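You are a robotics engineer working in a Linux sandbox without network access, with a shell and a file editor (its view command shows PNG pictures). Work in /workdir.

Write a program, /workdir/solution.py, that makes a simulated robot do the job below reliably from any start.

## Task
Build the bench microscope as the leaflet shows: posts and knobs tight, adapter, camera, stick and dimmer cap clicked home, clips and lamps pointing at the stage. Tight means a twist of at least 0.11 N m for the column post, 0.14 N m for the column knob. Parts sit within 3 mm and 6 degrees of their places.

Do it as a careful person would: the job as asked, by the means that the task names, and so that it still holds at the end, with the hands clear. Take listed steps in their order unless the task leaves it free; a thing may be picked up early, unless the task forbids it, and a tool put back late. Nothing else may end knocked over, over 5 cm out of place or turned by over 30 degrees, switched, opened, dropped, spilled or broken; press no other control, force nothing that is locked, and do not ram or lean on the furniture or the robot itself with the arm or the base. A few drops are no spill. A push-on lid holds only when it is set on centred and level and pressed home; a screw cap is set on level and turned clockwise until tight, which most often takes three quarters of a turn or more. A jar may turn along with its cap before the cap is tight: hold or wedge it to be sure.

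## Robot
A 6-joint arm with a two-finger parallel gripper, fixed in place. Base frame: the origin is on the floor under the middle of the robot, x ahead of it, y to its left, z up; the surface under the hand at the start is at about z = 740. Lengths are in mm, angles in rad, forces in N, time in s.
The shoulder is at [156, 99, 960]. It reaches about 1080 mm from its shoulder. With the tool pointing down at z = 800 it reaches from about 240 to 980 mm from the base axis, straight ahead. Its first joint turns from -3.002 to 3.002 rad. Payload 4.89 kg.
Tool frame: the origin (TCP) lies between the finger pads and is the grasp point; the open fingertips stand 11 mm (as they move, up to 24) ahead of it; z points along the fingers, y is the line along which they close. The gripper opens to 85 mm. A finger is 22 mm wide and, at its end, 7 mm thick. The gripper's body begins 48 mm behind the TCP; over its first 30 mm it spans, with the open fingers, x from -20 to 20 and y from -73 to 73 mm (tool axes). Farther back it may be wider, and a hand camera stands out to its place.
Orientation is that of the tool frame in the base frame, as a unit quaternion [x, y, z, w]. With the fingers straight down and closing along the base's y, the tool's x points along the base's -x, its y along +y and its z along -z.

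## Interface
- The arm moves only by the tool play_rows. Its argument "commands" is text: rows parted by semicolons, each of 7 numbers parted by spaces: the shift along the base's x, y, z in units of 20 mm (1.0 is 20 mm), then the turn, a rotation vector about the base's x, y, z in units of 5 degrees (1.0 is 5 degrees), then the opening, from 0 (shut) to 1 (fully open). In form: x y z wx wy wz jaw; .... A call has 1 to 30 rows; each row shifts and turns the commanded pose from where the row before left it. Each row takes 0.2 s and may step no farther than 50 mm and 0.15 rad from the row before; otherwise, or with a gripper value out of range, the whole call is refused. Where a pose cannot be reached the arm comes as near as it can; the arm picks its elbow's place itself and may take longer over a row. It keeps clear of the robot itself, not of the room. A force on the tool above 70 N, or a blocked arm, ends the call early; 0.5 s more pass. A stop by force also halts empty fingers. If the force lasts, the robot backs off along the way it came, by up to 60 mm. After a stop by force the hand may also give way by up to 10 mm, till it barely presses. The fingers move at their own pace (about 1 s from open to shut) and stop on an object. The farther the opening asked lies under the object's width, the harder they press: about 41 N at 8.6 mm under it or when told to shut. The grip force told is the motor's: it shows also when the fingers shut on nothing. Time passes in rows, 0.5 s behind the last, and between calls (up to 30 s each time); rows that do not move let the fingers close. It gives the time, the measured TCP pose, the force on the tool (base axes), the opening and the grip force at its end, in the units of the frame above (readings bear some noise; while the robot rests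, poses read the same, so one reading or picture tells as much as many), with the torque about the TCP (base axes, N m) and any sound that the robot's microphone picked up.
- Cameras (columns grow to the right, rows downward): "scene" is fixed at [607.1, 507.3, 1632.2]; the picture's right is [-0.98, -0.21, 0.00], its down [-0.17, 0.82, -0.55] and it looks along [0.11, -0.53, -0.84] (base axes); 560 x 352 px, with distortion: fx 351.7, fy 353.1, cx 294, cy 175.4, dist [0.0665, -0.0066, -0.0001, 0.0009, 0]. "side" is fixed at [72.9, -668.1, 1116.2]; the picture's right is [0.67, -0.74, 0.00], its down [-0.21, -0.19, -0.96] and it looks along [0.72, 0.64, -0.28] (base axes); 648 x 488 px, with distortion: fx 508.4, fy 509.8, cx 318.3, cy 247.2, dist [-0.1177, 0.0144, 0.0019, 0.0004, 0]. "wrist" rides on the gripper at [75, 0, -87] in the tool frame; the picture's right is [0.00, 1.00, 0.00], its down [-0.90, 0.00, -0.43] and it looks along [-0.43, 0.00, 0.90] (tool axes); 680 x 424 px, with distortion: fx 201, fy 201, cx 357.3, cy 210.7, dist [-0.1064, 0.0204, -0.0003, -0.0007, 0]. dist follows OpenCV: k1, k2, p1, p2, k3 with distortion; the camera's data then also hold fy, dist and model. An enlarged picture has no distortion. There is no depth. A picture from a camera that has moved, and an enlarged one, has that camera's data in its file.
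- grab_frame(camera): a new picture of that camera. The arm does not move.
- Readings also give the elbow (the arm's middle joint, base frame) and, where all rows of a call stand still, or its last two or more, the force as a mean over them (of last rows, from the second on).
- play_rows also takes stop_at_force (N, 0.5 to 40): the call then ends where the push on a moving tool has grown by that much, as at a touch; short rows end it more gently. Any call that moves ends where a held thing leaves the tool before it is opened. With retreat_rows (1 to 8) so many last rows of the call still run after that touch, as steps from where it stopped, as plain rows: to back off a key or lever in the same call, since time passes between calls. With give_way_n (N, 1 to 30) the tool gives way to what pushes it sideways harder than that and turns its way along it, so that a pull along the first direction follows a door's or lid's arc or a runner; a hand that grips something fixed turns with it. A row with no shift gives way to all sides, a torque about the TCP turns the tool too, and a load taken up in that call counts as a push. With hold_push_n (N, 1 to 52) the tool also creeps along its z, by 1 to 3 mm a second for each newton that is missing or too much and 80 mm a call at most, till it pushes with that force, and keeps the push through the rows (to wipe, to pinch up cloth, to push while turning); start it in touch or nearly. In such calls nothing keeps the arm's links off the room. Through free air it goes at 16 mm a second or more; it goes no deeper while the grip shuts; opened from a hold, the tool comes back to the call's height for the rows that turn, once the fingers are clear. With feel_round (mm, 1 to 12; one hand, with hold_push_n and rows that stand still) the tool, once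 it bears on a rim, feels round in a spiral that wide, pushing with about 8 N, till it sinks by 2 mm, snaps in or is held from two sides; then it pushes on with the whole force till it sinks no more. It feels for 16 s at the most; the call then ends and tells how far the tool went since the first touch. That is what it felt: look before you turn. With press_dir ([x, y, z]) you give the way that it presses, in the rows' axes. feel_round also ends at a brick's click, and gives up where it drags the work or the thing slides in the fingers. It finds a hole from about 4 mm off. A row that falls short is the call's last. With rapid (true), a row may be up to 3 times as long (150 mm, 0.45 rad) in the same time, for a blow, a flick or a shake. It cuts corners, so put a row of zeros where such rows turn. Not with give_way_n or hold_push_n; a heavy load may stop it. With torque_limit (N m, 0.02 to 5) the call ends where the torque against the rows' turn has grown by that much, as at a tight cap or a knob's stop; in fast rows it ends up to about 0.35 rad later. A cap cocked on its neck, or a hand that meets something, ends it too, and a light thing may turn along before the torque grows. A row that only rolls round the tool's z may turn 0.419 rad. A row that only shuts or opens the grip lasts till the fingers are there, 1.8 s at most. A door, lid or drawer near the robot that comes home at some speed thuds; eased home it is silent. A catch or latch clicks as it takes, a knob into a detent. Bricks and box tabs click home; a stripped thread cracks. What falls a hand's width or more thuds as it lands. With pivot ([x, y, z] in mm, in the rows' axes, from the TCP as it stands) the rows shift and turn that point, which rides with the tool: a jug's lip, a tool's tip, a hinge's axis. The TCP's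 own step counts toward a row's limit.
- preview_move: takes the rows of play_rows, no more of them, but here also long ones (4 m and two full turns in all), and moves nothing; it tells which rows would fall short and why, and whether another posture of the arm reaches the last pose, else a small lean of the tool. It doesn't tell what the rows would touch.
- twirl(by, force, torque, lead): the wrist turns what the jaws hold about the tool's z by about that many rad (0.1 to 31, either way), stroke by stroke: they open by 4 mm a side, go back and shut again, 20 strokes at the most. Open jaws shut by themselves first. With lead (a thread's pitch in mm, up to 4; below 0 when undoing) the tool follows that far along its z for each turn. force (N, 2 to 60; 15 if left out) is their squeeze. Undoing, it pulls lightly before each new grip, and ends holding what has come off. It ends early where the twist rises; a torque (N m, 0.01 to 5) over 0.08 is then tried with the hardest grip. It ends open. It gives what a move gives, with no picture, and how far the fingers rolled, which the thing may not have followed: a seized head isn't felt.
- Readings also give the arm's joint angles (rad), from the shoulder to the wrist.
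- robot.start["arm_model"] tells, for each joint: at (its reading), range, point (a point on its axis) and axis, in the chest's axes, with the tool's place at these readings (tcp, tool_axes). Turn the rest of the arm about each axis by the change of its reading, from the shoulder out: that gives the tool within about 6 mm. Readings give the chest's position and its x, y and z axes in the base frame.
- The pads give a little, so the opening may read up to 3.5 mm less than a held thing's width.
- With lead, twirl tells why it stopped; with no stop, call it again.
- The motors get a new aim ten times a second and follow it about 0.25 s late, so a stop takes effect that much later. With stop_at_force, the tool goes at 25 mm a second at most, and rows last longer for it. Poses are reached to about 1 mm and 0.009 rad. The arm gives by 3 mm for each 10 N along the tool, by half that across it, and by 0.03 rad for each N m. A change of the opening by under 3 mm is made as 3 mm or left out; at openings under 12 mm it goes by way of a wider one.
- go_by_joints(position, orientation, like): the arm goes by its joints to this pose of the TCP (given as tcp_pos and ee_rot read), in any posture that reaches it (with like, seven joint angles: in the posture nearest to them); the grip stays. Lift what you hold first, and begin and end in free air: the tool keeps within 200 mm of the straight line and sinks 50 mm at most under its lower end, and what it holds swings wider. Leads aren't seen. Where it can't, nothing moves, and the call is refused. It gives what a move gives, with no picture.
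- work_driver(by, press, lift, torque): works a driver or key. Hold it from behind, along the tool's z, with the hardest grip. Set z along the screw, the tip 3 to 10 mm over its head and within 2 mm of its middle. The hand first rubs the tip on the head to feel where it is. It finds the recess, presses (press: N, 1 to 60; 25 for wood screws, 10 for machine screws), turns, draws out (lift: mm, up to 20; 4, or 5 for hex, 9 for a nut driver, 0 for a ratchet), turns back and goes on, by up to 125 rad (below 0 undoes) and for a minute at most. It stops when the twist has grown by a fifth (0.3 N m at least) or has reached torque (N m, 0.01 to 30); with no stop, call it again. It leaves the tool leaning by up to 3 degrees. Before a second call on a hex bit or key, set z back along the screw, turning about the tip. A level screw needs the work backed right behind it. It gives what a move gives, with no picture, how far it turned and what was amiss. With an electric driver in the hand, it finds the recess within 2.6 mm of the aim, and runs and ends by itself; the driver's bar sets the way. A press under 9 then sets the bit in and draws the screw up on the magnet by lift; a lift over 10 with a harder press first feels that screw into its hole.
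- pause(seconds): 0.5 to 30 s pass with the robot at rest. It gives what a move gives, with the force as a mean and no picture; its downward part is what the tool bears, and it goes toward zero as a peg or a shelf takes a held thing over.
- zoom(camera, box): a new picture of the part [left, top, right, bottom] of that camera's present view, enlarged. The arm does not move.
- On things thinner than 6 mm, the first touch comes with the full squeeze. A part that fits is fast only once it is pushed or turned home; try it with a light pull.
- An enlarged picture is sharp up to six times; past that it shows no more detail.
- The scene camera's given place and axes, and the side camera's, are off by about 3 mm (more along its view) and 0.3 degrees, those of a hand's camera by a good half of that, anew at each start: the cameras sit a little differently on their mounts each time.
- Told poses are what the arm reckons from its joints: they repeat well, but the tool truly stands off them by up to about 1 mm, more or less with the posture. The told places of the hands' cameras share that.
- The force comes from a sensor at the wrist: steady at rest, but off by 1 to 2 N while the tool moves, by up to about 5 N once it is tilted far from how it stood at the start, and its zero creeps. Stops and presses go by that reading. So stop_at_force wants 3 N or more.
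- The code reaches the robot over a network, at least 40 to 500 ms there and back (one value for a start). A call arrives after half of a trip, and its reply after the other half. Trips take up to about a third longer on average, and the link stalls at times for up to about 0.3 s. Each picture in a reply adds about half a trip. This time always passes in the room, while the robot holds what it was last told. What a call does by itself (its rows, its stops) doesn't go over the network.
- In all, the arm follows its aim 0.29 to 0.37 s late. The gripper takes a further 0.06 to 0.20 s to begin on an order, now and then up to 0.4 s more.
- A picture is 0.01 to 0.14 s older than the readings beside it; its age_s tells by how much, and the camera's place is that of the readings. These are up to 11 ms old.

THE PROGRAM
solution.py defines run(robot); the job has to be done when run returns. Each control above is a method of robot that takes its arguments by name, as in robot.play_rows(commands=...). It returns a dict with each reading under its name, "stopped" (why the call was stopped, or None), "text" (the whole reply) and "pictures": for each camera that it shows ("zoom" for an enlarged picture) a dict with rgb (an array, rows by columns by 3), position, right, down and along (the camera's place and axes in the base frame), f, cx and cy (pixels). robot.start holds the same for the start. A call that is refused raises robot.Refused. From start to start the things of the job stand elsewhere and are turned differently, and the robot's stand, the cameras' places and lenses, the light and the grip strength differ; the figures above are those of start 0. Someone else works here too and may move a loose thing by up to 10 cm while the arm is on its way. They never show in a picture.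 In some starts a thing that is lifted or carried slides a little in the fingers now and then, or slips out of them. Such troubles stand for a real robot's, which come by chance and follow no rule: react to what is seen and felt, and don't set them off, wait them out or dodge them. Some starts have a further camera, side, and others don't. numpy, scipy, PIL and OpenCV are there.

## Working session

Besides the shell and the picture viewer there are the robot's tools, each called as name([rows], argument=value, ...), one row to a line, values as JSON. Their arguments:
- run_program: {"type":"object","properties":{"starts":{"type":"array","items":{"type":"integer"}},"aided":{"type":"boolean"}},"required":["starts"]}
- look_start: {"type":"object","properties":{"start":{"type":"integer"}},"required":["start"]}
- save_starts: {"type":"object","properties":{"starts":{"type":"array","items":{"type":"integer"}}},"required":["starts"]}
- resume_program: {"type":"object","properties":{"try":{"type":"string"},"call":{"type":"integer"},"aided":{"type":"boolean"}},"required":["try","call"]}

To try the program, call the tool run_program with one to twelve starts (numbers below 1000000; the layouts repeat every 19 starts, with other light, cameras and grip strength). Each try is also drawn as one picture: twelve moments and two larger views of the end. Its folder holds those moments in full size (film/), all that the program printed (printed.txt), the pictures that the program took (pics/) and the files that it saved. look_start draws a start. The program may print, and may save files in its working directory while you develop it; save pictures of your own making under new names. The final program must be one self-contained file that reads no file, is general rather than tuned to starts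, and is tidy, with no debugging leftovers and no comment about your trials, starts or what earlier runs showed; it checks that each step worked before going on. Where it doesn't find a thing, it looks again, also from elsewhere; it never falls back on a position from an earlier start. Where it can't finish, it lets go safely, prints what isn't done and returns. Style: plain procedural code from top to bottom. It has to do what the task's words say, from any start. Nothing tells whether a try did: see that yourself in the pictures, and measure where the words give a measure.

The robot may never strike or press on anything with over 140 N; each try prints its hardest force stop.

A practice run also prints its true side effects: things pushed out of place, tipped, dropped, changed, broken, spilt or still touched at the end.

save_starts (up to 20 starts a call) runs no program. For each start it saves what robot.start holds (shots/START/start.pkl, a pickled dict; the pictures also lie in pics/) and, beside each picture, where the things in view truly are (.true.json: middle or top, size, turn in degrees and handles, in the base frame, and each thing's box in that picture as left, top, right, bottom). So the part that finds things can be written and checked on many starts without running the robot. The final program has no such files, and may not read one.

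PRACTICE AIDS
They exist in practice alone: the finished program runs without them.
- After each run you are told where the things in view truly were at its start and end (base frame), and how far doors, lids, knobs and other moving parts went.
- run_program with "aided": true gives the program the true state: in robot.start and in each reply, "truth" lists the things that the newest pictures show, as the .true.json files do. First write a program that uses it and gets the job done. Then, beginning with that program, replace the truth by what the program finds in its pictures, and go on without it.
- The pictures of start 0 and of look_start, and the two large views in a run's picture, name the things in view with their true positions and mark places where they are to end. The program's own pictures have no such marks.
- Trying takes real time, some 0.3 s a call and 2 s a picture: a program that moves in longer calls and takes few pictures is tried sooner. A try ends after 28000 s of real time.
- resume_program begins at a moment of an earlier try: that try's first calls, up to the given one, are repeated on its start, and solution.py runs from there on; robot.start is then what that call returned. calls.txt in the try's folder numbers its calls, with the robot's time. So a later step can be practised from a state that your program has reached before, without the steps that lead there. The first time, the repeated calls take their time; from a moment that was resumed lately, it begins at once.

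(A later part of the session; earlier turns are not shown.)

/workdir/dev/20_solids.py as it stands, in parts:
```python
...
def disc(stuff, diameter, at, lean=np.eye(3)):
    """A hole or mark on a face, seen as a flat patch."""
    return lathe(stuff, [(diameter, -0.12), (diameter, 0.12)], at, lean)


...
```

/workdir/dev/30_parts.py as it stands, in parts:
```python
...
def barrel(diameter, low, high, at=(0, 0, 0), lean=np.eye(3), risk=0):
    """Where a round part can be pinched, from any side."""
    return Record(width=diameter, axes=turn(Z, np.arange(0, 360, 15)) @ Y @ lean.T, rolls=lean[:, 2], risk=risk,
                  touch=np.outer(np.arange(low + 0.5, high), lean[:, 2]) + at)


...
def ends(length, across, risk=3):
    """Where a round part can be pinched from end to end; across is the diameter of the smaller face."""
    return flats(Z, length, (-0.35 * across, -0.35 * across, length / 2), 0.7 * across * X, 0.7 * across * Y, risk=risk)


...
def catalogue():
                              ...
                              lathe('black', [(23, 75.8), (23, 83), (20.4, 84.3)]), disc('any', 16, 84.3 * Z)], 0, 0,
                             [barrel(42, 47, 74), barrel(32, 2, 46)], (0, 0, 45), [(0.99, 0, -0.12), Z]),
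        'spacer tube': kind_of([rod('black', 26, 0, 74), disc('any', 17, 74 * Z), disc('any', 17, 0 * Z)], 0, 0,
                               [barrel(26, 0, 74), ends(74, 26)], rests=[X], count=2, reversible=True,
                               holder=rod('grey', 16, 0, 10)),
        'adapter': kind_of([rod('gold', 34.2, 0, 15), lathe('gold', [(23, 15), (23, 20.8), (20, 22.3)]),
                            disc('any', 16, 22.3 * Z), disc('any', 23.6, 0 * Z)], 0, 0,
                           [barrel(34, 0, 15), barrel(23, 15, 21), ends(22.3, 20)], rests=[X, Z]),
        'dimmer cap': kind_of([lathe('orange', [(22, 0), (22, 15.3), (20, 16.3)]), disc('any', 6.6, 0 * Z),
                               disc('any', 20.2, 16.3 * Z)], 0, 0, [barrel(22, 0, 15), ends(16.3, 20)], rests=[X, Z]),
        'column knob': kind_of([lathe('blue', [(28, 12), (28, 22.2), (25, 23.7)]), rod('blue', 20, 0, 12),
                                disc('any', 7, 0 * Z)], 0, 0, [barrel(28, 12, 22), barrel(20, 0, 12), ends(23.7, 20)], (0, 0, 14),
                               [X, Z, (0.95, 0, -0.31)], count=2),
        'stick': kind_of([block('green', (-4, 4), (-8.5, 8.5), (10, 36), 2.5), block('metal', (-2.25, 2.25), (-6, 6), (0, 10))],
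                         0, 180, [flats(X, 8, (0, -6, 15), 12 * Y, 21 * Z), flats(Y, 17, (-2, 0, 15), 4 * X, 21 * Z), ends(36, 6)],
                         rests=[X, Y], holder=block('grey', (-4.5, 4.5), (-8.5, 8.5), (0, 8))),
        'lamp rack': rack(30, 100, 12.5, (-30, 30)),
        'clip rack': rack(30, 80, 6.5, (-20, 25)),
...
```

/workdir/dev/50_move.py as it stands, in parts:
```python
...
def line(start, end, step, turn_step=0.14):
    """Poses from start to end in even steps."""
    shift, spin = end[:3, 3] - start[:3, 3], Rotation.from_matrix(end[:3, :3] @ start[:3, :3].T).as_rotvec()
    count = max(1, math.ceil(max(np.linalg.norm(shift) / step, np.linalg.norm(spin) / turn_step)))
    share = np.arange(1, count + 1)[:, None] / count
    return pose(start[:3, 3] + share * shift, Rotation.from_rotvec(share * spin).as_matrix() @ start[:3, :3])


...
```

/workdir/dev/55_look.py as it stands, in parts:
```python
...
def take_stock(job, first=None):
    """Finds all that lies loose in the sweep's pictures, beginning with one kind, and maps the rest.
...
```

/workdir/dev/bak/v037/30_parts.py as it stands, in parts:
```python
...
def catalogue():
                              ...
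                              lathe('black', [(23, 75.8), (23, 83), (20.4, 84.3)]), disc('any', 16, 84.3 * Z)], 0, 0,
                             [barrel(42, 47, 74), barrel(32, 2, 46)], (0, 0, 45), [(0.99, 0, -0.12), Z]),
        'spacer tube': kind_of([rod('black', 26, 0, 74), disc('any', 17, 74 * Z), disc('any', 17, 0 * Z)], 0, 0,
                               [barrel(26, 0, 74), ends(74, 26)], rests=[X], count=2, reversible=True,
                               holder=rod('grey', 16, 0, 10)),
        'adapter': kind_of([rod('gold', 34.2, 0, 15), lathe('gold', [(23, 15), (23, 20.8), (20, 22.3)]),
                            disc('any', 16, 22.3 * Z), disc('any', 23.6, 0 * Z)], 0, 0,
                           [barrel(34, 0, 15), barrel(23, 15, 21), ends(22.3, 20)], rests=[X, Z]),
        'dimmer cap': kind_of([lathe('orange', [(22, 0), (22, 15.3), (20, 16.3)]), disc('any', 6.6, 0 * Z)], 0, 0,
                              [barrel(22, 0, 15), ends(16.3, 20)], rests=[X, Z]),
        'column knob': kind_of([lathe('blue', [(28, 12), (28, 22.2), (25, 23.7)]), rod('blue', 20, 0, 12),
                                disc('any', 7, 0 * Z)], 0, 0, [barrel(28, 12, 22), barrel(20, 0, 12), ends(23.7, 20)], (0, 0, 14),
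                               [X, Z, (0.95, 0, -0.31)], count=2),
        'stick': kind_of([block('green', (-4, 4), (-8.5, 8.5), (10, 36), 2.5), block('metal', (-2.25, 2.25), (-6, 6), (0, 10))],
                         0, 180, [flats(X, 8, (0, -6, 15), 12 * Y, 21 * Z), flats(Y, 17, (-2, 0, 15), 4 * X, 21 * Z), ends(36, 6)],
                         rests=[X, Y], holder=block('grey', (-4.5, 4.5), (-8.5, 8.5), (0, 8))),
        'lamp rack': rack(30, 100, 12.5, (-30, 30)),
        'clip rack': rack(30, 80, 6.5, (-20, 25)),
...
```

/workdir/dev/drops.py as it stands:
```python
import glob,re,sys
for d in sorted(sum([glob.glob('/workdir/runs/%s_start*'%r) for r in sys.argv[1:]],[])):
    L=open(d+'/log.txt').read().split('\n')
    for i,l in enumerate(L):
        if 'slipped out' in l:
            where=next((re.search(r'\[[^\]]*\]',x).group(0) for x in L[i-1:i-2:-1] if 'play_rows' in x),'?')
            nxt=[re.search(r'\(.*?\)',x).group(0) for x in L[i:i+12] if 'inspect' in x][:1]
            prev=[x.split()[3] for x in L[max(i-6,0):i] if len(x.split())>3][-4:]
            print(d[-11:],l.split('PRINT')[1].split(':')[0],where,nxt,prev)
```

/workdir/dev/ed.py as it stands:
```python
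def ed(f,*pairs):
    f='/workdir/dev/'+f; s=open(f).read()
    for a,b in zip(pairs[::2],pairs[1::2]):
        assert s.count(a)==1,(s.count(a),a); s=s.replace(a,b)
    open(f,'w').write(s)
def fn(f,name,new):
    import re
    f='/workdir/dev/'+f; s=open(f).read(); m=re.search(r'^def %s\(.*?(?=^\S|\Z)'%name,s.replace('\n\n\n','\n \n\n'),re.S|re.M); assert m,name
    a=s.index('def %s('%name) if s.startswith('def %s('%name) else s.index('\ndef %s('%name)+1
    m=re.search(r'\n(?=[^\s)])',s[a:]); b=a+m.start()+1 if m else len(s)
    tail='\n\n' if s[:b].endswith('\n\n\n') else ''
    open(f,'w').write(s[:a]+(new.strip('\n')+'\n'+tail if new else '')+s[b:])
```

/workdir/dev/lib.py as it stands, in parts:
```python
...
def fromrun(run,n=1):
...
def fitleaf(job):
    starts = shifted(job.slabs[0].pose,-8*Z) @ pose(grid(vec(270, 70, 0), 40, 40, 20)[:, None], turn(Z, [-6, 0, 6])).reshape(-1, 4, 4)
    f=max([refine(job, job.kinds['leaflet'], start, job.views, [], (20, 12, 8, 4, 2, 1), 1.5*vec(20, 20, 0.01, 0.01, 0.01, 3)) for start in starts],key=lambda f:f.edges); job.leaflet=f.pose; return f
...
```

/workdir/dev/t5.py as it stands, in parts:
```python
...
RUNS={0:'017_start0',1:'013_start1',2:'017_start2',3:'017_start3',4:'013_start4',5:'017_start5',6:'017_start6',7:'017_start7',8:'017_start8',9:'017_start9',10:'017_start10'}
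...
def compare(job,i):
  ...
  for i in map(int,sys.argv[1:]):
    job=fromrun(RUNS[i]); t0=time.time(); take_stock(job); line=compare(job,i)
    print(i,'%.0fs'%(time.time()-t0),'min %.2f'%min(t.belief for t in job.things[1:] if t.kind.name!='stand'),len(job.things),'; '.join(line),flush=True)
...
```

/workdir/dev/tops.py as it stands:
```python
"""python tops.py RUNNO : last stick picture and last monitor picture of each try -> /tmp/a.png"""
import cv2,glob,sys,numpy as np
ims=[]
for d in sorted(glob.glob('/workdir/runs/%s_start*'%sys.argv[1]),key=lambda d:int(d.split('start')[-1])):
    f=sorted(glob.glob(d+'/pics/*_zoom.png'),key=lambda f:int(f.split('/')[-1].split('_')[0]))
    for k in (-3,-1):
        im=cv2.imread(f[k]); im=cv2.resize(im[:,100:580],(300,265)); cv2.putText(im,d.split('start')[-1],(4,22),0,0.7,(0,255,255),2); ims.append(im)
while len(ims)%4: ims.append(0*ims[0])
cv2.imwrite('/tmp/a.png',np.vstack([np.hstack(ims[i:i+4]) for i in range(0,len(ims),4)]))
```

```bash
cd /workdir/dev; export OMP_NUM_THREADS=1 OPENBLAS_NUM_THREADS=1; python - <<'E'
from ed import *
ed('t5.py',"job=fromrun(RUNS[i]); t0=time.time(); take_stock(job); line=compare(job,i)","job=fromrun(RUNS[i]); t0=time.time(); lf=fitleaf(job); take_stock(job); line=compare(job,i); line.append('leaf %.2f %s '%(lf.edges,(lf.pose-job.slabs[0].pose)[:2,3].round())+' '.join('%s %.2f'%(t.kind.name[-4:],t.belief) for t in job.things if t.kind.name in ('column post','dimmer cap')))")
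E
cat t4.py; (python t5.py 0 2 4 6 8 10 12 14 16 18 & python t5.py 1 3 5 7 9 11 13 15 17; wait) 2>&1 | sort -n | cut -c1-200
```

```text
from t5 import *
def rel(job,T): return '(%.0f %.0f %.0f t%.0f y%.0f)' % (*(T[:3,3]-job.base.pose[:3,3]), angle_between(T[:3, 2], Z), heading(T[:3, 0]))
def desc(job,r): return r and 'c%.1f w%d l%d o%d/%d t%.0f/%.0f'%(r.cost, r.hold.grip.width, r.hold.lean, r.opening, r.release, angle_between((r.place @ r.grasp)[:3, 2], -Z), angle_between((r.target @ r.grasp)[:3, 2], -Z))
V='-v' in sys.argv; C='-c' in sys.argv
def simulate(i,last=19):
    job=loaded(i); job.views=None
    if i not in RUNS:
        job.things=[job.base]+[g for g in job.gt if g.kind.grips and g.kind.name!='camera']+[t for t in job.things[1:] if not t.kind.grips or t.kind.name=='camera']; job.floor=ground(job,map_points(job,1)).astype(np.float32)
    t00=time.time(); out=[]; job.plans=[]
    for step in job.steps[:last]:
        job.step=step
        used=[s.part for s in job.steps if s.done]; c=[t for t in job.things if t.kind is step.kind and t not in used]
        if not c: out.append('no '+step.kind.name); continue
        thing=max(c,key=lambda t:getattr(t,'belief',0)); t0=time.time(); s=step.kind.name+' '+rel(job,thing.pose); odd=False; goal=goal_of(job,step)
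        for k in range(4):
            plan=direct=plan_move(job,thing,choice_of(levelled(thing.kind,thing.pose)),goal_poses(job,step),step)
            if direct is None or direct.cost>FAIR_GRASP+2:
                odd=True; detour=plan_detour(job,step,thing); s+=' | [direct %s]'%(direct and '%.1f'%direct.cost)
                if direct is None or detour and max(detour.cost,detour.onward)<direct.cost-2: plan=detour
            if plan is None: s+=' NONE'; break
            thing.pose=plan.target; job.plans.append((step,plan))
            if plan is direct:
                s+=' | '+desc(job,plan); odd|=plan.cost>13
                if abs(misfit(job,step,plan.target)[3])>3 or (plan.hold.lean and (step.twist or step.clicks)):
                    yaw=misfit(job,step,plan.target)[3]*step.swivels
                    p2=plan_move(job,thing,choice_of(plan.target),choice_of(pose(plan.target[:3,3],turn(Z,-yaw)@plan.target[:3,:3])),step,True); s+=' | adjust %.0f '%yaw+str(desc(job,p2)); odd|=p2 is None
                break
            s+=' park '+desc(job,plan)+rel(job,plan.target)
        thing.pose=goal; step.part=thing; step.done=True
        if V or odd: out.append(s+' %.0fs'%(time.time()-t0))
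    print('L%d %.0fs'%(i,time.time()-t00),*out,sep='\n   ',flush=True); return job
if __name__=='__main__':
    for i in map(int,[a for a in sys.argv[1:] if a[0]!='-']): simulate(i,4 if C else 19)
0 31s min 0.50 26 dimmer cap 2 180 b0.58 @[-117. -235.   -9.]; clip rack 6 177 b0.50 @[-95. 285. -11.]; leaf 0.82 [280.  55.]  cap 0.58 post 0.58 post 0.55
1 31s min 0.52 26 dimmer cap 1 179 b0.58 @[ -80. -232.   -9.]; clip rack 237 6 b0.76 @[141. 310.  -8.]; leaf 0.75 [263.  50.]  cap 0.58 post 0.59 post 0.58
2 27s min 0.55 26 dimmer cap 1 179 b0.59 @[ -80. -232.  -10.]; leaf 0.83 [250.  65.]  cap 0.59 post 0.62 post 0.61
3 29s min 0.39 26 dimmer cap 1 178 b0.57 @[-151. -220.  -13.]; leaf 0.69 [251.  41.]  cap 0.57 post 0.63 post 0.59
4 30s min 0.49 26 dimmer cap 1 180 b0.57 @[ -36. -261.  -10.]; leaf 0.76 [279.  57.]  cap 0.57 post 0.59 post 0.58
5 33s min 0.45 26 camera 7 137 b0.51 @[-154. -209.   -1.]; dimmer cap 2 179 b0.58 @[ -80. -232.   -9.]; lamp rack 603 167 b0.57 @[-125.  267.   -3.]; leaf 0.68 [245.  65.]  cap 0.58 post 0.50 post 0.4
6 29s min 0.53 26 camera 11 141 b0.61 @[-161. -144.   -5.]; dimmer cap 2 179 b0.59 @[ -74. -258.   -9.]; leaf 0.82 [246.  92.]  cap 0.59 post 0.60 post 0.60
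7 30s min 0.50 26 camera 8 70 b0.58 @[-147. -127.    0.]; dimmer cap 1 179 b0.61 @[ -85. -154.  -10.]; lamp rack 1 175 b0.68 @[ 130. -280.  -11.]; leaf 0.73 [255.  64.]  cap 0.61 post 0.65 post 0.61
8 40s min 0.49 26 dimmer cap 1 178 b0.55 @[-108. -250.  -10.]; clip rack 570 2 b0.63 @[ 100. -251.   -9.]; leaf 0.75 [272.  88.]  cap 0.55 post 0.57 post 0.55
9 28s min 0.46 26 dimmer cap 1 179 b0.58 @[-150. -290.  -13.]; clip rack 30 6 b0.74 @[-91. 314. -15.]; leaf 0.84 [304.  76.]  cap 0.58 post 0.61 post 0.59
10 33s min 0.42 26 dimmer cap 1 176 b0.59 @[-104. -269.   -9.]; leaf 0.80 [267.  46.]  cap 0.59 post 0.63 post 0.58
11 30s min 0.51 26 dimmer cap 1 179 b0.58 @[ -99. -256.   -9.]; leaf 0.77 [259.  44.]  cap 0.58 post 0.63 post 0.58
12 31s min 0.48 26 camera 7 70 b0.57 @[-147. -161.   -2.]; dimmer cap 1 179 b0.59 @[ -49. -231.   -9.]; clip rack 1 175 b0.64 @[-94. 285. -12.]; leaf 0.82 [290.  72.]  cap 0.59 post 0.57 post 0.57
13 37s min 0.50 26 dimmer cap 2 175 b0.56 @[-127. -175.   -9.]; leaf 0.73 [270.  42.]  cap 0.56 post 0.62 post 0.58
14 29s min 0.51 25 dimmer cap 1 179 b0.60 @[-128. -214.   -9.]; leaf 0.76 [233.  57.]  cap 0.60 post 0.56 post 0.56
15 41s min 0.48 26 dimmer cap 1 178 b0.61 @[-123. -241.   -9.]; leaf 0.65 [269. 100.]  cap 0.61 post 0.58 post 0.51
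16 39s min 0.49 26 dimmer cap 1 179 b0.60 @[ -49. -279.  -10.]; clip rack 30 7 b0.75 @[-124.  281.  -16.]; leaf 0.72 [266. 112.]  cap 0.60 post 0.58 post 0.57
17 27s min 0.50 26 dimmer cap 1 174 b0.54 @[-154. -286.  -18.]; clip rack 633 176 b0.67 @[  42. -333.  -13.]; leaf 0.78 [267. 104.]  cap 0.54 post 0.61 post 0.56
18 30s min 0.53 26 dimmer cap 3 173 b0.58 @[-151. -278.  -16.]; leaf 0.68 [247.  73.]  cap 0.58 post 0.64 post 0.63
```

```bash
cd /workdir/dev; export OMP_NUM_THREADS=1 OPENBLAS_NUM_THREADS=1; python - <<'E'
from ed import *
ed('30_parts.py',"""[(22, 0), (22, 15.3), (20, 16.3)]), disc('any', 6.6, 0 * Z),
                               disc('any', 20.2, 16.3 * Z)], 0, 0, [barrel(22, 0, 15), ends(16.3, 20)], rests=[X, Z]),""","""[(22, 0), (22, 15.3), (20, 16.3)]), disc('any', 6.6, 0 * Z)], 0, 0,
                              [barrel(22, 0, 15), ends(16.3, 20)], rests=[X, Z]),""")
E
(python t5.py 0 2 4 6 8 10 12 14 16 18 & python t5.py 1 3 5 7 9 11 13 15 17; wait) 2>&1 | sort -n | sed 's/[a-z]* rack [^;]*;//; s/leaf.*\]//' | cut -c1-200
```

```text
0 30s min 0.50 26    cap 0.69 post 0.58 post 0.55
1 28s min 0.52 26    cap 0.66 post 0.59 post 0.58
2 28s min 0.55 26   cap 0.66 post 0.62 post 0.61
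3 29s min 0.39 26   cap 0.63 post 0.63 post 0.59
4 29s min 0.49 26   cap 0.67 post 0.59 post 0.58
5 31s min 0.45 26 camera 7 137 b0.51 @[-154. -209.   -1.];    cap 0.66 post 0.50 post 0.49
6 27s min 0.53 26 camera 11 141 b0.61 @[-161. -144.   -5.];   cap 0.66 post 0.60 post 0.60
7 28s min 0.50 26 camera 8 70 b0.58 @[-147. -127.    0.];    cap 0.70 post 0.65 post 0.61
8 37s min 0.49 26    cap 0.63 post 0.57 post 0.55
9 27s min 0.46 26    cap 0.65 post 0.61 post 0.59
10 31s min 0.42 26   cap 0.67 post 0.63 post 0.58
11 28s min 0.51 26   cap 0.66 post 0.63 post 0.58
12 29s min 0.48 26 camera 7 70 b0.57 @[-147. -161.   -2.];    cap 0.69 post 0.57 post 0.57
13 36s min 0.50 26   cap 0.64 post 0.62 post 0.58
14 29s min 0.51 25   cap 0.68 post 0.56 post 0.56
15 41s min 0.48 26   cap 0.68 post 0.58 post 0.51
16 40s min 0.49 26    cap 0.67 post 0.58 post 0.57
17 28s min 0.50 26    cap 0.63 post 0.61 post 0.56
18 31s min 0.53 26   cap 0.65 post 0.64 post 0.63
```

```bash
cd /workdir/dev; export OMP_NUM_THREADS=1 OPENBLAS_NUM_THREADS=1; (python t4.py 0 6 15 18 5 > /tmp/o1 & python t4.py 3 14 16 7 8 >/tmp/o2; wait); cat /tmp/o1 /tmp/o2 | cut -c1-170
```

```text
L0 50s
   stage clip (-75 302 -12 t89 y100) | [direct 19.2] park c8.5 w13 l270 o19/19 t1/4(-71 -145 -12 t90 y44) | c13.5 w13 l322 o19/19 t53/38 2s
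   side lamp (120 -365 -16 t92 y-82) | [direct None] park c11.0 w72 l75 o82/82 t11/15(-5 -249 -9 t90 y-120) | c14.2 w18 l60 o28/54 t30/60 | adjust 75 c5.7 w16 l0 o26/26 t
   zoom lens (181 -340 -12 t83 y26) | [direct None] park c4.7 w32 l105 o42/42 t22/22(84 170 -2 t83 y-0) | c4.3 w42 l45 o52/52 t38/45 4s
L6 47s
   stage clip (-34 366 -19 t90 y-89) | [direct None] park c7.4 w31 l247 o41/41 t5/27(-70 -200 -12 t90 y-76) | c12.2 w13 l330 o19/19 t60/30 2s
   stage clip (-18 268 -9 t96 y-131) | [direct None] park c10.4 w13 l255 o19/19 t11/16(-91 -173 -12 t90 y44) | c13.8 w13 l322 o19/19 t53/38 2s
L15 38s
   stage clip (-152 284 -11 t89 y99) | [direct 21.8] park c9.3 w6 l277 o24/24 t7/8(-65 -225 -12 t90 y-96) | c11.9 w13 l330 o19/19 t60/30 2s
   stage clip (-114 159 -13 t87 y-103) | c14.2 w13 l52 o23/23 t35/52 0s
   zoom lens (189 -57 -6 t89 y-75) | [direct None] park c4.5 w42 l270 o52/52 t1/7(72 -198 -2 t83 y-0) | c4.4 w42 l45 o52/52 t38/45 3s
L18 57s
   stage clip (-87 372 -21 t84 y-65) | [direct 19.5] park c9.3 w31 l120 o41/41 t13/34(-30 260 -12 t90 y4) | c11.5 w13 l330 o19/19 t60/30 2s
   stage clip (-126 274 -11 t91 y163) | [direct None] park c10.0 w0 l82 o11/11 t2/3(-30 260 -12 t90 y4) | c12.0 w13 l330 o19/19 t60/30 2s
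L5 52s
   stage clip (-153 231 -11 t92 y78) | [direct 21.2] park c6.7 w31 l90 o41/41 t5/4(-42 -168 -12 t90 y4) | c13.6 w13 l322 o19/19 t53/38 2s
L3 56s
   stage clip (-131 255 -8 t99 y161) | [direct None] park c10.0 w6 l277 o12/16 t18/8(-26 -226 -12 t90 y24) | c13.5 w13 l322 o19/19 t53/38 2s
L14 57s
   stage clip (-42 291 -12 t88 y-85) | [direct None] park c9.9 w6 l75 o16/12 t13/16(-77 -229 -12 t90 y-96) | c11.9 w13 l330 o19/19 t60/30 2s
   stage clip (-135 272 -7 t100 y153) | [direct None] park c10.2 w6 l270 o12/12 t12/4(-89 -221 -12 t90 y-56) | c13.9 w13 l322 o19/19 t53/38 2s
L16 43s
   stage clip (-141 302 -16 t98 y-26) | [direct None] park c11.1 w0 l105 o19/11 t20/19(-43 -257 -12 t90 y44) | c11.8 w13 l330 o19/19 t60/30 3s
L7 60s
   stage clip (-144 271 -11 t91 y66) | [direct None] park c9.4 w6 l277 o24/24 t9/8(-57 -169 -12 t90 y-36) | c11.8 w13 l330 o19/19 t60/30 2s
   stage clip (7 306 -11 t92 y-153) | [direct None] park c6.4 w31 l270 o41/41 t3/4(-63 -257 -12 t90 y44) | c13.5 w13 l322 o19/19 t53/38 2s
   column knob (31 354 -17 t72 y99) | [direct 23.1] park c4.5 w28 l270 o38/38 t18/18(-21 242 -8 t72 y-160) | c7.8 w28 l330 o38/38 t42/30 | adjust 0 c5.4 w28 l0 o38/38 t0/
L8 43s
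   stage clip (-138 334 -10 t110 y-33) | [direct None] park c10.7 w6 l82 o24/16 t33/8(-15 -159 -12 t90 y144) | c13.9 w13 l322 o19/19 t53/38 2s
```

```bash
cd /workdir/dev; ./build.sh dev; cat build.sh; python -m pyflakes ../solution.py 2>/dev/null | head
```

```text
2140 /workdir/solution.py
#!/bin/bash
cd /workdir/dev; cat [0-9][0-9]_*.py > /workdir/solution.py
[ "$1" = dev ] && cat tail.py >> /workdir/solution.py
[ -n "$2" ] && cat $2 >> /workdir/solution.py
python -m py_compile /workdir/solution.py && rm -rf /workdir/__pycache__; wc -l /workdir/solution.py
```

run_program(starts=[118,119,120,121,122,123,124,125,126,127])

```text
start 118: the program ran to its end; ended at 2388 s after 1220 calls; force stops 0; side effects: none; picture: runs/038_start118/film.png
truly, at the start (base frame, mm): stage plate middle [550.0, 143.0, 760.0], turned -88.0 degrees; stage clip middle [562.0, 310.0, 753.0], turned 127.0 degrees; spacer tube middle [667.0, 341.0, 777.0], turned -89.0 degrees; stage clip middle [483.0, 273.0, 754.0], turned 71.0 degrees; spacer tube middle [489.0, 67.0, 785.0], turned 129.0 degrees; lens arm middle [708.0, 158.0, 765.0], turned -90.0 degrees; ring light middle [786.0, -45.0, 764.0], turned 91.0 degrees; zoom lens middle [639.0, -196.0, 790.0], turned 129.0 degrees; small monitor middle [747.0, -182.0, 787.0], turned -90.0 degrees; side lamp middle [802.0, -206.0, 776.0], turned -68.0 degrees; side lamp middle [785.0, -349.0, 784.0], turned -47.0 degrees; column post middle [755.0, 300.0, 800.0], turned 180.0 degrees; column post middle [755.0, 256.0, 800.0], turned 180.0 degrees; column knob middle [620.0, 296.0, 760.0], turned 180.0 degrees; column knob middle [704.0, 267.0, 760.0], turned -75.0 degrees; mount adapter middle [646.0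, -311.0, 759.0], turned -34.0 degrees
truly, at the end (base frame, mm): stage plate middle [602.0, -21.0, 770.0], turned -90.0 degrees; stage clip middle [603.0, 15.0, 771.0], turned -89.0 degrees; spacer tube middle [689.0, 9.0, 803.0], turned -75.0 degrees; stage clip middle [603.0, -59.0, 771.0], turned 90.0 degrees; spacer tube middle [689.0, -51.0, 803.0], turned 54.0 degrees; lens arm middle [640.0, -6.0, 856.0], turned -90.0 degrees; ring light middle [602.0, -20.0, 854.0], turned 30.0 degrees; zoom lens middle [602.0, -20.0, 868.0], turned 144.0 degrees; small monitor middle [664.0, 38.0, 899.0], turned -90.0 degrees; side lamp middle [650.0, -93.0, 790.0], turned 123.0 degrees; side lamp middle [649.0, 51.0, 790.0], turned -123.0 degrees; column post middle [689.0, -51.0, 819.0], turned 112.0 degrees; column post middle [689.0, 9.0, 819.0], turned 156.0 degrees; column knob middle [689.0, -51.0, 872.0], turned 169.0 degrees; column knob middle [689.0, 9.0, 872.0], turned -83.0 degrees; mount adapter middle [601.0, -20.0, 913.0], turned -14.0 degrees
stage clip: the stage clip slipped out of the fingers; trying again
stage clip: the stage clip slipped out of the fingers; trying again
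stage clip: the stage clip slipped out of the fingers; trying again
stage clip: the stage clip slipped out of the fingers; trying again
adapter: the fingers did not close on the adapter; trying again
The microscope is built.

start 119: the program ran to its end; ended at 1868 s after 839 calls; force stops 0; side effects: none; picture: runs/038_start119/film.png
truly, at the start (base frame, mm): stage plate middle [600.0, 193.0, 760.0], turned -88.0 degrees; stage clip middle [596.0, 373.0, 751.0], turned -58.0 degrees; spacer tube middle [872.0, 382.0, 777.0], turned 36.0 degrees; stage clip middle [535.0, 270.0, 753.0], turned 78.0 degrees; spacer tube middle [860.0, 184.0, 777.0], turned -25.0 degrees; lens arm middle [758.0, 208.0, 765.0], turned -90.0 degrees; ring light middle [858.0, -163.0, 760.0], turned 83.0 degrees; zoom lens middle [745.0, -223.0, 790.0], turned -173.0 degrees; small monitor middle [797.0, -132.0, 787.0], turned -90.0 degrees; side lamp middle [798.0, -222.0, 786.0], turned -180.0 degrees; side lamp middle [798.0, -282.0, 786.0], turned 180.0 degrees; column post middle [805.0, 350.0, 800.0], turned -180.0 degrees; column post middle [805.0, 306.0, 800.0], turned -180.0 degrees; column knob middle [724.0, 314.0, 760.0], turned 0.0 degrees; column knob middle [624.0, 277.0, 760.0], turned -8.0 degrees; mount adapter middle [631.0, -257.0, 759.0], turned 86.0 degrees
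truly, at the end (base frame, mm): stage plate middle [652.0, 29.0, 770.0], turned -89.0 degrees; stage clip middle [653.0, -8.0, 771.0], turned 90.0 degrees; spacer tube middle [739.0, 59.0, 803.0], turned 20.0 degrees; stage clip middle [652.0, 66.0, 771.0], turned -90.0 degrees; spacer tube middle [739.0, -1.0, 803.0], turned -25.0 degrees; lens arm middle [690.0, 44.0, 856.0], turned -90.0 degrees; ring light middle [654.0, 30.0, 854.0], turned 67.0 degrees; zoom lens middle [654.0, 30.0, 868.0], turned -158.0 degrees; small monitor middle [714.0, 88.0, 899.0], turned -90.0 degrees; side lamp middle [699.0, 101.0, 790.0], turned -123.0 degrees; side lamp middle [700.0, -43.0, 790.0], turned 123.0 degrees; column knob middle [739.0, 59.0, 872.0], turned 6.0 degrees; column knob middle [739.0, -1.0, 872.0], turned -19.0 degrees; mount adapter middle [653.0, 30.0, 913.0], turned 100.0 degrees; video camera middle [652.0, 30.0, 938.0], turned -90.0 degrees; memory stick middle [651.0, 30.0, 971.0], turned -90.0 degrees
The microscope is built.

start 120: the program ran to its end; ended at 2141 s after 993 calls; force stops 0; side effects: none; picture: runs/038_start120/film.png
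truly, at the start (base frame, mm): stage plate middle [700.0, 93.0, 760.0], turned -88.0 degrees; stage clip middle [721.0, 280.0, 752.0], turned -90.0 degrees; spacer tube middle [959.0, 278.0, 777.0], turned 25.0 degrees; stage clip middle [731.0, 196.0, 753.0], turned -131.0 degrees; spacer tube middle [640.0, 236.0, 785.0], turned -180.0 degrees; lens arm middle [858.0, 108.0, 765.0], turned -90.0 degrees; ring light middle [957.0, -171.0, 760.0], turned -180.0 degrees; zoom lens middle [797.0, -241.0, 790.0], turned 109.0 degrees; small monitor middle [897.0, -232.0, 787.0], turned -90.0 degrees; side lamp middle [936.0, -243.0, 784.0], turned 159.0 degrees; side lamp middle [953.0, -366.0, 776.0], turned -7.0 degrees; column post middle [905.0, 250.0, 800.0], turned -180.0 degrees; column post middle [905.0, 206.0, 800.0], turned -180.0 degrees; column knob middle [857.0, 288.0, 752.0], turned -171.0 degrees; column knob middle [770.0, 186.0, 760.0], turned -180.0 degrees; mount adapter middle [748.0, -349.0, 759.0], turned -19.0 degrees
truly, at the end (base frame, mm): stage plate middle [752.0, -73.0, 770.0], turned -90.0 degrees; stage clip middle [752.0, -110.0, 771.0], turned 90.0 degrees; spacer tube middle [839.0, -102.0, 803.0], turned -79.0 degrees; stage clip middle [752.0, -35.0, 771.0], turned -90.0 degrees; spacer tube middle [839.0, -43.0, 803.0], turned 136.0 degrees; lens arm middle [790.0, -58.0, 856.0], turned -90.0 degrees; ring light middle [753.0, -73.0, 854.0], turned -180.0 degrees; zoom lens middle [753.0, -73.0, 868.0], turned 126.0 degrees; small monitor middle [813.0, -14.0, 898.0], turned -89.0 degrees; side lamp middle [800.0, 0.0, 790.0], turned -123.0 degrees; side lamp middle [799.0, -145.0, 790.0], turned 123.0 degrees; column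 post middle [839.0, -102.0, 819.0], turned 109.0 degrees; column post middle [839.0, -42.0, 819.0], turned 171.0 degrees; column knob middle [839.0, -42.0, 872.0], turned 177.0 degrees; column knob middle [839.0, -102.0, 872.0], turned -160.0 degrees; mount adapter middle [752.0, -73.0, 913.0], turned 13.0 degrees
stage clip: the stage clip slipped out of the fingers; trying again
The microscope is built.

start 121: the program ran to its end; ended at 1774 s after 939 calls; force stops 0; side effects: none; picture: runs/038_start121/film.png
truly, at the start (base frame, mm): stage plate middle [550.0, 193.0, 760.0], turned -88.0 degrees; stage clip middle [607.0, 341.0, 753.0], turned -153.0 degrees; spacer tube middle [699.0, 435.0, 753.0], turned -178.0 degrees; stage clip middle [495.0, 305.0, 753.0], turned 67.0 degrees; spacer tube middle [707.0, 297.0, 785.0], turned -6.0 degrees; lens arm middle [708.0, 208.0, 765.0], turned -90.0 degrees; ring light middle [806.0, 5.0, 761.0], turned 9.0 degrees; zoom lens middle [655.0, -204.0, 790.0], turned -90.0 degrees; small monitor middle [747.0, -132.0, 787.0], turned -90.0 degrees; side lamp middle [748.0, -222.0, 786.0], turned -180.0 degrees; side lamp middle [702.0, -256.0, 784.0], turned 121.0 degrees; column post middle [755.0, 350.0, 800.0], turned -180.0 degrees; column post middle [755.0, 306.0, 800.0], turned -180.0 degrees; column knob middle [652.0, 393.0, 753.0], turned -175.0 degrees; column knob middle [620.0, 286.0, 760.0], turned -180.0 degrees; mount adapter middle [626.0, -293.0, 759.0], turned -61.0 degrees
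truly, at the end (base frame, mm): stage plate middle [602.0, 27.0, 770.0], turned -90.0 degrees; stage clip middle [602.0, 65.0, 771.0], turned -90.0 degrees; spacer tube middle [688.0, 57.0, 803.0], turned -180.0 degrees; stage clip middle [603.0, -10.0, 771.0], turned 90.0 degrees; spacer tube middle [689.0, -2.0, 803.0], turned -21.0 degrees; lens arm middle [639.0, 42.0, 856.0], turned -90.0 degrees; ring light middle [602.0, 26.0, 854.0], turned -5.0 degrees; zoom lens middle [602.0, 25.0, 868.0], turned -73.0 degrees; small monitor middle [662.0, 87.0, 898.0], turned -89.0 degrees; side lamp middle [650.0, -45.0, 790.0], turned 123.0 degrees; side lamp middle [649.0, 100.0, 790.0], turned -123.0 degrees; column post middle [688.0, -2.0, 819.0], turned 110.0 degrees; column post middle [689.0, 58.0, 819.0], turned 171.0 degrees; column knob middle [689.0, 58.0, 872.0], turned 60.0 degrees; column knob middle [688.0, -2.0, 872.0], turned 169.0 degrees; mount adapter middle [600.0, 25.0, 913.0], turned -30.0 degrees
The microscope is built.

start 122: the program ran to its end; ended at 1869 s after 889 calls; force stops 0; side effects: none; picture: runs/038_start122/film.png
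truly, at the start (base frame, mm): stage plate middle [600.0, 93.0, 760.0], turned -88.0 degrees; stage clip middle [536.0, 242.0, 756.0], turned -34.0 degrees; spacer tube middle [860.0, 281.0, 777.0], turned 179.0 degrees; stage clip middle [586.0, 180.0, 761.0], turned 56.0 degrees; spacer tube middle [734.0, 329.0, 753.0], turned -1.0 degrees; lens arm middle [758.0, 108.0, 765.0], turned -90.0 degrees; ring light middle [824.0, -91.0, 764.0], turned -91.0 degrees; zoom lens middle [683.0, -380.0, 790.0], turned 117.0 degrees; small monitor middle [797.0, -232.0, 787.0], turned -90.0 degrees; side lamp middle [750.0, -305.0, 784.0], turned -103.0 degrees; side lamp middle [745.0, -349.0, 784.0], turned -170.0 degrees; column post middle [805.0, 250.0, 800.0], turned 180.0 degrees; column post middle [805.0, 206.0, 800.0], turned 180.0 degrees; column knob middle [629.0, 233.0, 760.0], turned -100.0 degrees; column knob middle [670.0, 186.0, 760.0], turned 180.0 degrees; mount adapter middle [618.0, -397.0, 759.0], turned -98.0 degrees
truly, at the end (base frame, mm): stage plate middle [653.0, -72.0, 770.0], turned -90.0 degrees; stage clip middle [653.0, -34.0, 771.0], turned -91.0 degrees; spacer tube middle [739.0, -42.0, 803.0], turned 165.0 degrees; stage clip middle [654.0, -109.0, 771.0], turned 90.0 degrees; spacer tube middle [739.0, -102.0, 803.0], turned -105.0 degrees; lens arm middle [690.0, -56.0, 856.0], turned -90.0 degrees; ring light middle [654.0, -70.0, 854.0], turned -151.0 degrees; zoom lens middle [654.0, -69.0, 868.0], turned 148.0 degrees; small monitor middle [714.0, -11.0, 899.0], turned -90.0 degrees; side lamp middle [700.0, 1.0, 790.0], turned -123.0 degrees; side lamp middle [700.0, -143.0, 790.0], turned 122.0 degrees; column post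 middle [739.0, -101.0, 819.0], turned 112.0 degrees; column post middle [739.0, -41.0, 819.0], turned 170.0 degrees; column knob middle [739.0, -41.0, 872.0], turned 180.0 degrees; column knob middle [739.0, -101.0, 872.0], turned -174.0 degrees; mount adapter middle [653.0, -69.0, 913.0], turned -67.0 degrees
The microscope is built.

start 123: the program ran to its end; ended at 1962 s after 963 calls; force stops 0; side effects: none; picture: runs/038_start123/film.png
truly, at the start (base frame, mm): stage plate middle [550.0, 143.0, 760.0], turned -88.0 degrees; stage clip middle [489.0, 309.0, 751.0], turned -47.0 degrees; spacer tube middle [825.0, 98.0, 777.0], turned 21.0 degrees; stage clip middle [551.0, 279.0, 753.0], turned 120.0 degrees; spacer tube middle [707.0, 279.0, 785.0], turned 139.0 degrees; lens arm middle [708.0, 158.0, 765.0], turned -90.0 degrees; ring light middle [770.0, -85.0, 764.0], turned 142.0 degrees; zoom lens middle [593.0, -328.0, 790.0], turned 124.0 degrees; small monitor middle [747.0, -182.0, 787.0], turned -90.0 degrees; side lamp middle [789.0, -207.0, 784.0], turned 6.0 degrees; side lamp middle [810.0, -298.0, 776.0], turned 57.0 degrees; column post middle [755.0, 300.0, 800.0], turned 180.0 degrees; column post middle [755.0, 256.0, 800.0], turned 180.0 degrees; column knob middle [613.0, 350.0, 753.0], turned 26.0 degrees; column knob middle [620.0, 236.0, 760.0], turned 180.0 degrees; mount adapter middle [689.0, -324.0, 759.0], turned 43.0 degrees
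truly, at the end (base frame, mm): stage plate middle [602.0, -22.0, 770.0], turned -90.0 degrees; stage clip middle [602.0, 15.0, 771.0], turned -90.0 degrees; spacer tube middle [689.0, 8.0, 803.0], turned -70.0 degrees; stage clip middle [602.0, -59.0, 771.0], turned 90.0 degrees; spacer tube middle [689.0, -52.0, 803.0], turned 110.0 degrees; lens arm middle [640.0, -7.0, 856.0], turned -90.0 degrees; ring light middle [604.0, -22.0, 854.0], turned 113.0 degrees; zoom lens middle [604.0, -22.0, 868.0], turned 154.0 degrees; small monitor middle [663.0, 37.0, 898.0], turned -90.0 degrees; side lamp middle [649.0, -94.0, 790.0], turned 123.0 degrees; side lamp middle [649.0, 50.0, 790.0], turned -123.0 degrees; column post middle [689.0, -52.0, 819.0], turned 111.0 degrees; column post middle [689.0, 8.0, 819.0], turned 156.0 degrees; column knob middle [689.0, 8.0, 872.0], turned -42.0 degrees; column knob middle [689.0, -52.0, 872.0], turned 153.0 degrees; mount adapter middle [603.0, -22.0, 913.0], turned 72.0 degrees
camera: the fingers did not close on the camera; trying again
The microscope is built.

start 124: the program ran to its end; ended at 1946 s after 1003 calls; force stops 0; side effects: none; picture: runs/038_start124/film.png
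truly, at the start (base frame, mm): stage plate middle [650.0, 93.0, 760.0], turned -88.0 degrees; stage clip middle [648.0, 259.0, 753.0], turned 128.0 degrees; spacer tube middle [746.0, 229.0, 785.0], turned 77.0 degrees; stage clip middle [554.0, 186.0, 748.0], turned 118.0 degrees; spacer tube middle [863.0, -1.0, 785.0], turned 118.0 degrees; lens arm middle [808.0, 108.0, 765.0], turned -90.0 degrees; ring light middle [744.0, -221.0, 764.0], turned -91.0 degrees; zoom lens middle [738.0, -294.0, 790.0], turned 34.0 degrees; small monitor middle [847.0, -232.0, 787.0], turned -90.0 degrees; side lamp middle [921.0, -254.0, 776.0], turned 83.0 degrees; side lamp middle [894.0, -437.0, 755.0], turned -130.0 degrees; column post middle [855.0, 250.0, 800.0], turned 180.0 degrees; column post middle [855.0, 206.0, 800.0], turned 180.0 degrees; column knob middle [729.0, 277.0, 760.0], turned 81.0 degrees; column knob middle [694.0, 229.0, 760.0], turned 94.0 degrees; mount adapter middle [748.0, -367.0, 759.0], turned -178.0 degrees
truly, at the end (base frame, mm): stage plate middle [702.0, -73.0, 770.0], turned -90.0 degrees; stage clip middle [703.0, -35.0, 771.0], turned -90.0 degrees; spacer tube middle [789.0, -103.0, 803.0], turned 61.0 degrees; stage clip middle [703.0, -110.0, 771.0], turned 90.0 degrees; spacer tube middle [789.0, -43.0, 803.0], turned 44.0 degrees; lens arm middle [740.0, -59.0, 856.0], turned -90.0 degrees; ring light middle [703.0, -74.0, 854.0], turned -47.0 degrees; zoom lens middle [704.0, -74.0, 868.0], turned 49.0 degrees; small monitor middle [763.0, -14.0, 898.0], turned -90.0 degrees; side lamp middle [749.0, -145.0, 790.0], turned 123.0 degrees; side lamp middle [749.0, -1.0, 790.0], turned -123.0 degrees; column post middle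 [789.0, -43.0, 819.0], turned 154.0 degrees; column post middle [789.0, -103.0, 819.0], turned 111.0 degrees; column knob middle [789.0, -43.0, 872.0], turned -31.0 degrees; column knob middle [789.0, -103.0, 872.0], turned 87.0 degrees; mount adapter middle [702.0, -74.0, 913.0], turned -149.0 degrees
The microscope is built.

start 125: the program ran to its end; ended at 1921 s after 1003 calls; force stops 0; side effects: none; picture: runs/038_start125/film.png
truly, at the start (base frame, mm): stage plate middle [550.0, 143.0, 760.0], turned -88.0 degrees; stage clip middle [539.0, 343.0, 747.0], turned 28.0 degrees; spacer tube middle [482.0, 268.0, 785.0], turned 78.0 degrees; stage clip middle [537.0, 212.0, 753.0], turned 168.0 degrees; spacer tube middle [824.0, 80.0, 777.0], turned 31.0 degrees; lens arm middle [708.0, 158.0, 765.0], turned -90.0 degrees; ring light middle [655.0, -170.0, 764.0], turned -90.0 degrees; zoom lens middle [655.0, -254.0, 790.0], turned -90.0 degrees; small monitor middle [747.0, -182.0, 787.0], turned -90.0 degrees; side lamp middle [782.0, -239.0, 784.0], turned 89.0 degrees; side lamp middle [717.0, -355.0, 784.0], turned 75.0 degrees; column post middle [755.0, 300.0, 800.0], turned 180.0 degrees; column post middle [755.0, 256.0, 800.0], turned 180.0 degrees; column knob middle [626.0, 316.0, 760.0], turned -120.0 degrees; column knob middle [597.0, 248.0, 760.0], turned 20.0 degrees; mount adapter middle [594.0, -323.0, 759.0], turned -131.0 degrees
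truly, at the end (base frame, mm): stage plate middle [602.0, -23.0, 770.0], turned -90.0 degrees; stage clip middle [603.0, -60.0, 771.0], turned 91.0 degrees; spacer tube middle [689.0, 8.0, 803.0], turned -26.0 degrees; stage clip middle [603.0, 15.0, 771.0], turned -90.0 degrees; spacer tube middle [689.0, -52.0, 803.0], turned -14.0 degrees; lens arm middle [640.0, -7.0, 856.0], turned -90.0 degrees; ring light middle [603.0, -22.0, 854.0], turned -59.0 degrees; zoom lens middle [603.0, -22.0, 868.0], turned -74.0 degrees; small monitor middle [663.0, 37.0, 898.0], turned -90.0 degrees; side lamp middle [650.0, -94.0, 790.0], turned 123.0 degrees; side lamp middle [649.0, 50.0, 790.0], turned -123.0 degrees; column post middle [689.0, -52.0, 819.0], turned 111.0 degrees; column post middle [689.0, 8.0, 819.0], turned 156.0 degrees; column knob middle [689.0, 8.0, 872.0], turned 157.0 degrees; column knob middle [689.0, -52.0, 872.0], turned 10.0 degrees; mount adapter middle [602.0, -22.0, 913.0], turned -98.0 degrees
ring light: the ring light slipped out of the fingers; trying again
The microscope is built.

start 126: the program ran to its end; ended at 1966 s after 854 calls; force stops 0; side effects: none; picture: runs/038_start126/film.png
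truly, at the start (base frame, mm): stage plate middle [600.0, 43.0, 760.0], turned -88.0 degrees; stage clip middle [590.0, 188.0, 767.0], turned 0.0 degrees; spacer tube middle [528.0, 239.0, 777.0], turned -77.0 degrees; stage clip middle [570.0, 108.0, 753.0], turned 143.0 degrees; spacer tube middle [875.0, 112.0, 777.0], turned -144.0 degrees; lens arm middle [758.0, 58.0, 765.0], turned -90.0 degrees; ring light middle [820.0, -162.0, 764.0], turned -138.0 degrees; zoom lens middle [705.0, -305.0, 790.0], turned 41.0 degrees; small monitor middle [797.0, -282.0, 787.0], turned -90.0 degrees; side lamp middle [849.0, -372.0, 776.0], turned -107.0 degrees; side lamp middle [761.0, -430.0, 784.0], turned -160.0 degrees; column post middle [805.0, 200.0, 800.0], turned 180.0 degrees; column post middle [805.0, 156.0, 800.0], turned 180.0 degrees; column knob middle [687.0, 213.0, 760.0], turned 46.0 degrees; column knob middle [642.0, 146.0, 760.0], turned -69.0 degrees; mount adapter middle [650.0, -423.0, 759.0], turned -17.0 degrees
truly, at the end (base frame, mm): stage plate middle [652.0, -122.0, 770.0], turned -90.0 degrees; stage clip middle [652.0, -159.0, 771.0], turned 90.0 degrees; spacer tube middle [739.0, -92.0, 803.0], turned 177.0 degrees; stage clip middle [652.0, -85.0, 771.0], turned -90.0 degrees; spacer tube middle [738.0, -152.0, 803.0], turned -144.0 degrees; lens arm middle [690.0, -107.0, 856.0], turned -90.0 degrees; ring light middle [653.0, -121.0, 854.0], turned 177.0 degrees; zoom lens middle [653.0, -121.0, 868.0], turned 41.0 degrees; small monitor middle [713.0, -63.0, 899.0], turned -90.0 degrees; side lamp middle [700.0, -49.0, 790.0], turned -123.0 degrees; side lamp middle [699.0, -194.0, 790.0], turned 123.0 degrees; column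 post middle [739.0, -152.0, 819.0], turned 96.0 degrees; column post middle [738.0, -92.0, 819.0], turned 156.0 degrees; column knob middle [738.0, -92.0, 872.0], turned 65.0 degrees; column knob middle [738.0, -152.0, 872.0], turned -61.0 degrees; mount adapter middle [652.0, -121.0, 913.0], turned -17.0 degrees
The microscope is built.

start 127: the program ran to its end; ended at 2166 s after 937 calls; force stops 0; side effects: none; picture: runs/038_start127/film.png
truly, at the start (base frame, mm): stage plate middle [500.0, 93.0, 760.0], turned -88.0 degrees; stage clip middle [509.0, 283.0, 755.0], turned -62.0 degrees; spacer tube middle [733.0, -11.0, 785.0], turned -133.0 degrees; stage clip middle [401.0, 251.0, 748.0], turned 122.0 degrees; spacer tube middle [768.0, 119.0, 777.0], turned -166.0 degrees; lens arm middle [658.0, 108.0, 765.0], turned -90.0 degrees; ring light middle [412.0, -317.0, 760.0], turned -132.0 degrees; zoom lens middle [708.0, -113.0, 790.0], turned -157.0 degrees; small monitor middle [697.0, -232.0, 787.0], turned -90.0 degrees; side lamp middle [648.0, -305.0, 784.0], turned 154.0 degrees; side lamp middle [738.0, -368.0, 784.0], turned -1.0 degrees; column post middle [705.0, 250.0, 800.0], turned 180.0 degrees; column post middle [705.0, 206.0, 800.0], turned 180.0 degrees; column knob middle [543.0, 328.0, 752.0], turned 160.0 degrees; column knob middle [513.0, 198.0, 760.0], turned 65.0 degrees; mount adapter middle [525.0, -383.0, 759.0], turned 73.0 degrees
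truly, at the end (base frame, mm): stage plate middle [553.0, -71.0, 770.0], turned -90.0 degrees; stage clip middle [554.0, -109.0, 771.0], turned 90.0 degrees; spacer tube middle [639.0, -101.0, 803.0], turned -149.0 degrees; stage clip middle [553.0, -34.0, 771.0], turned -90.0 degrees; spacer tube middle [639.0, -41.0, 803.0], turned 104.0 degrees; lens arm middle [590.0, -57.0, 856.0], turned -90.0 degrees; ring light middle [553.0, -70.0, 854.0], turned -148.0 degrees; zoom lens middle [553.0, -70.0, 868.0], turned -172.0 degrees; small monitor middle [614.0, -12.0, 899.0], turned -90.0 degrees; side lamp middle [600.0, -144.0, 790.0], turned 123.0 degrees; side lamp middle [599.0, 1.0, 790.0], turned -124.0 degrees; column post middle [639.0, -101.0, 819.0], turned 96.0 degrees; column post middle [639.0, -41.0, 819.0], turned 170.0 degrees; column knob middle [639.0, -101.0, 872.0], turned -138.0 degrees; column knob middle [639.0, -41.0, 872.0], turned 10.0 degrees; mount adapter middle [552.0, -70.0, 913.0], turned 88.0 degrees
The microscope is built.
```

```bash
cd /workdir/dev; export OMP_NUM_THREADS=1 OPENBLAS_NUM_THREADS=1; python tops.py 038; for d in ../runs/038_start*; do echo $(basename $d) snaps $(grep -c "'snap'" $d/log.txt) tight $(grep -c "twirl.*torque" $d/log.txt) sinkF $(grep -c "sink False" $d/log.txt) SLIP $(grep -c SLIP $d/log.txt) stocks $(grep -c STOCK $d/log.txt) inspF $(grep -c "inspect False" $d/log.txt) thud $(grep -c thud $d/log.txt); done; python drops.py 038
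```

```text
038_start118 snaps 4 tight 8 sinkF 0 SLIP 4 stocks 6 inspF 0 thud 0
038_start119 snaps 4 tight 8 sinkF 0 SLIP 0 stocks 1 inspF 0 thud 0
038_start120 snaps 4 tight 7 sinkF 0 SLIP 1 stocks 2 inspF 0 thud 1
038_start121 snaps 4 tight 8 sinkF 0 SLIP 0 stocks 1 inspF 0 thud 0
038_start122 snaps 4 tight 8 sinkF 0 SLIP 5 stocks 1 inspF 0 thud 0
038_start123 snaps 4 tight 8 sinkF 0 SLIP 0 stocks 2 inspF 0 thud 0
038_start124 snaps 4 tight 7 sinkF 1 SLIP 3 stocks 1 inspF 0 thud 0
038_start125 snaps 4 tight 7 sinkF 0 SLIP 2 stocks 2 inspF 0 thud 0
038_start126 snaps 4 tight 7 sinkF 0 SLIP 1 stocks 1 inspF 0 thud 0
038_start127 snaps 4 tight 8 sinkF 0 SLIP 2 stocks 1 inspF 0 thud 0
38_start118  stage clip [-143.9  279.7  139.6] ['(-61.4 311.5 -11.0 t90 y127)'] ['plan', 'plan', 'picked', 'play_rows']
38_start118  stage clip [ 20.6 -10.2 128.8] ['(-141.6 296.7 -14.4 t82 y47)'] ['plan', 'picked', 'grip', 'play_rows']
38_start118  stage clip [ -36.2 -240.7   16.9] ['(-67.0 -244.9 -11.1 t90 y44)'] ['picked', 'grip', 'grip', 'play_rows']
38_start118  stage clip [-0.4 58.  50.4] ['(-18.0 51.7 -9.1 t0 y-88)'] ['grip', 'grip', 'sighted', 'play_rows']
38_start120  stage clip [-27.9 -57.4 154.2] ['(-123.6 -86.1 -13.7 t82 y145)'] ['plan', 'picked', 'grip', 'play_rows']
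38_start125  ring light [  33.3 -151.4   40.1] ['(36.1 -147.8 -17.7 t0 y13)'] ['inspect', 'plan', 'picked', 'play_rows']
```

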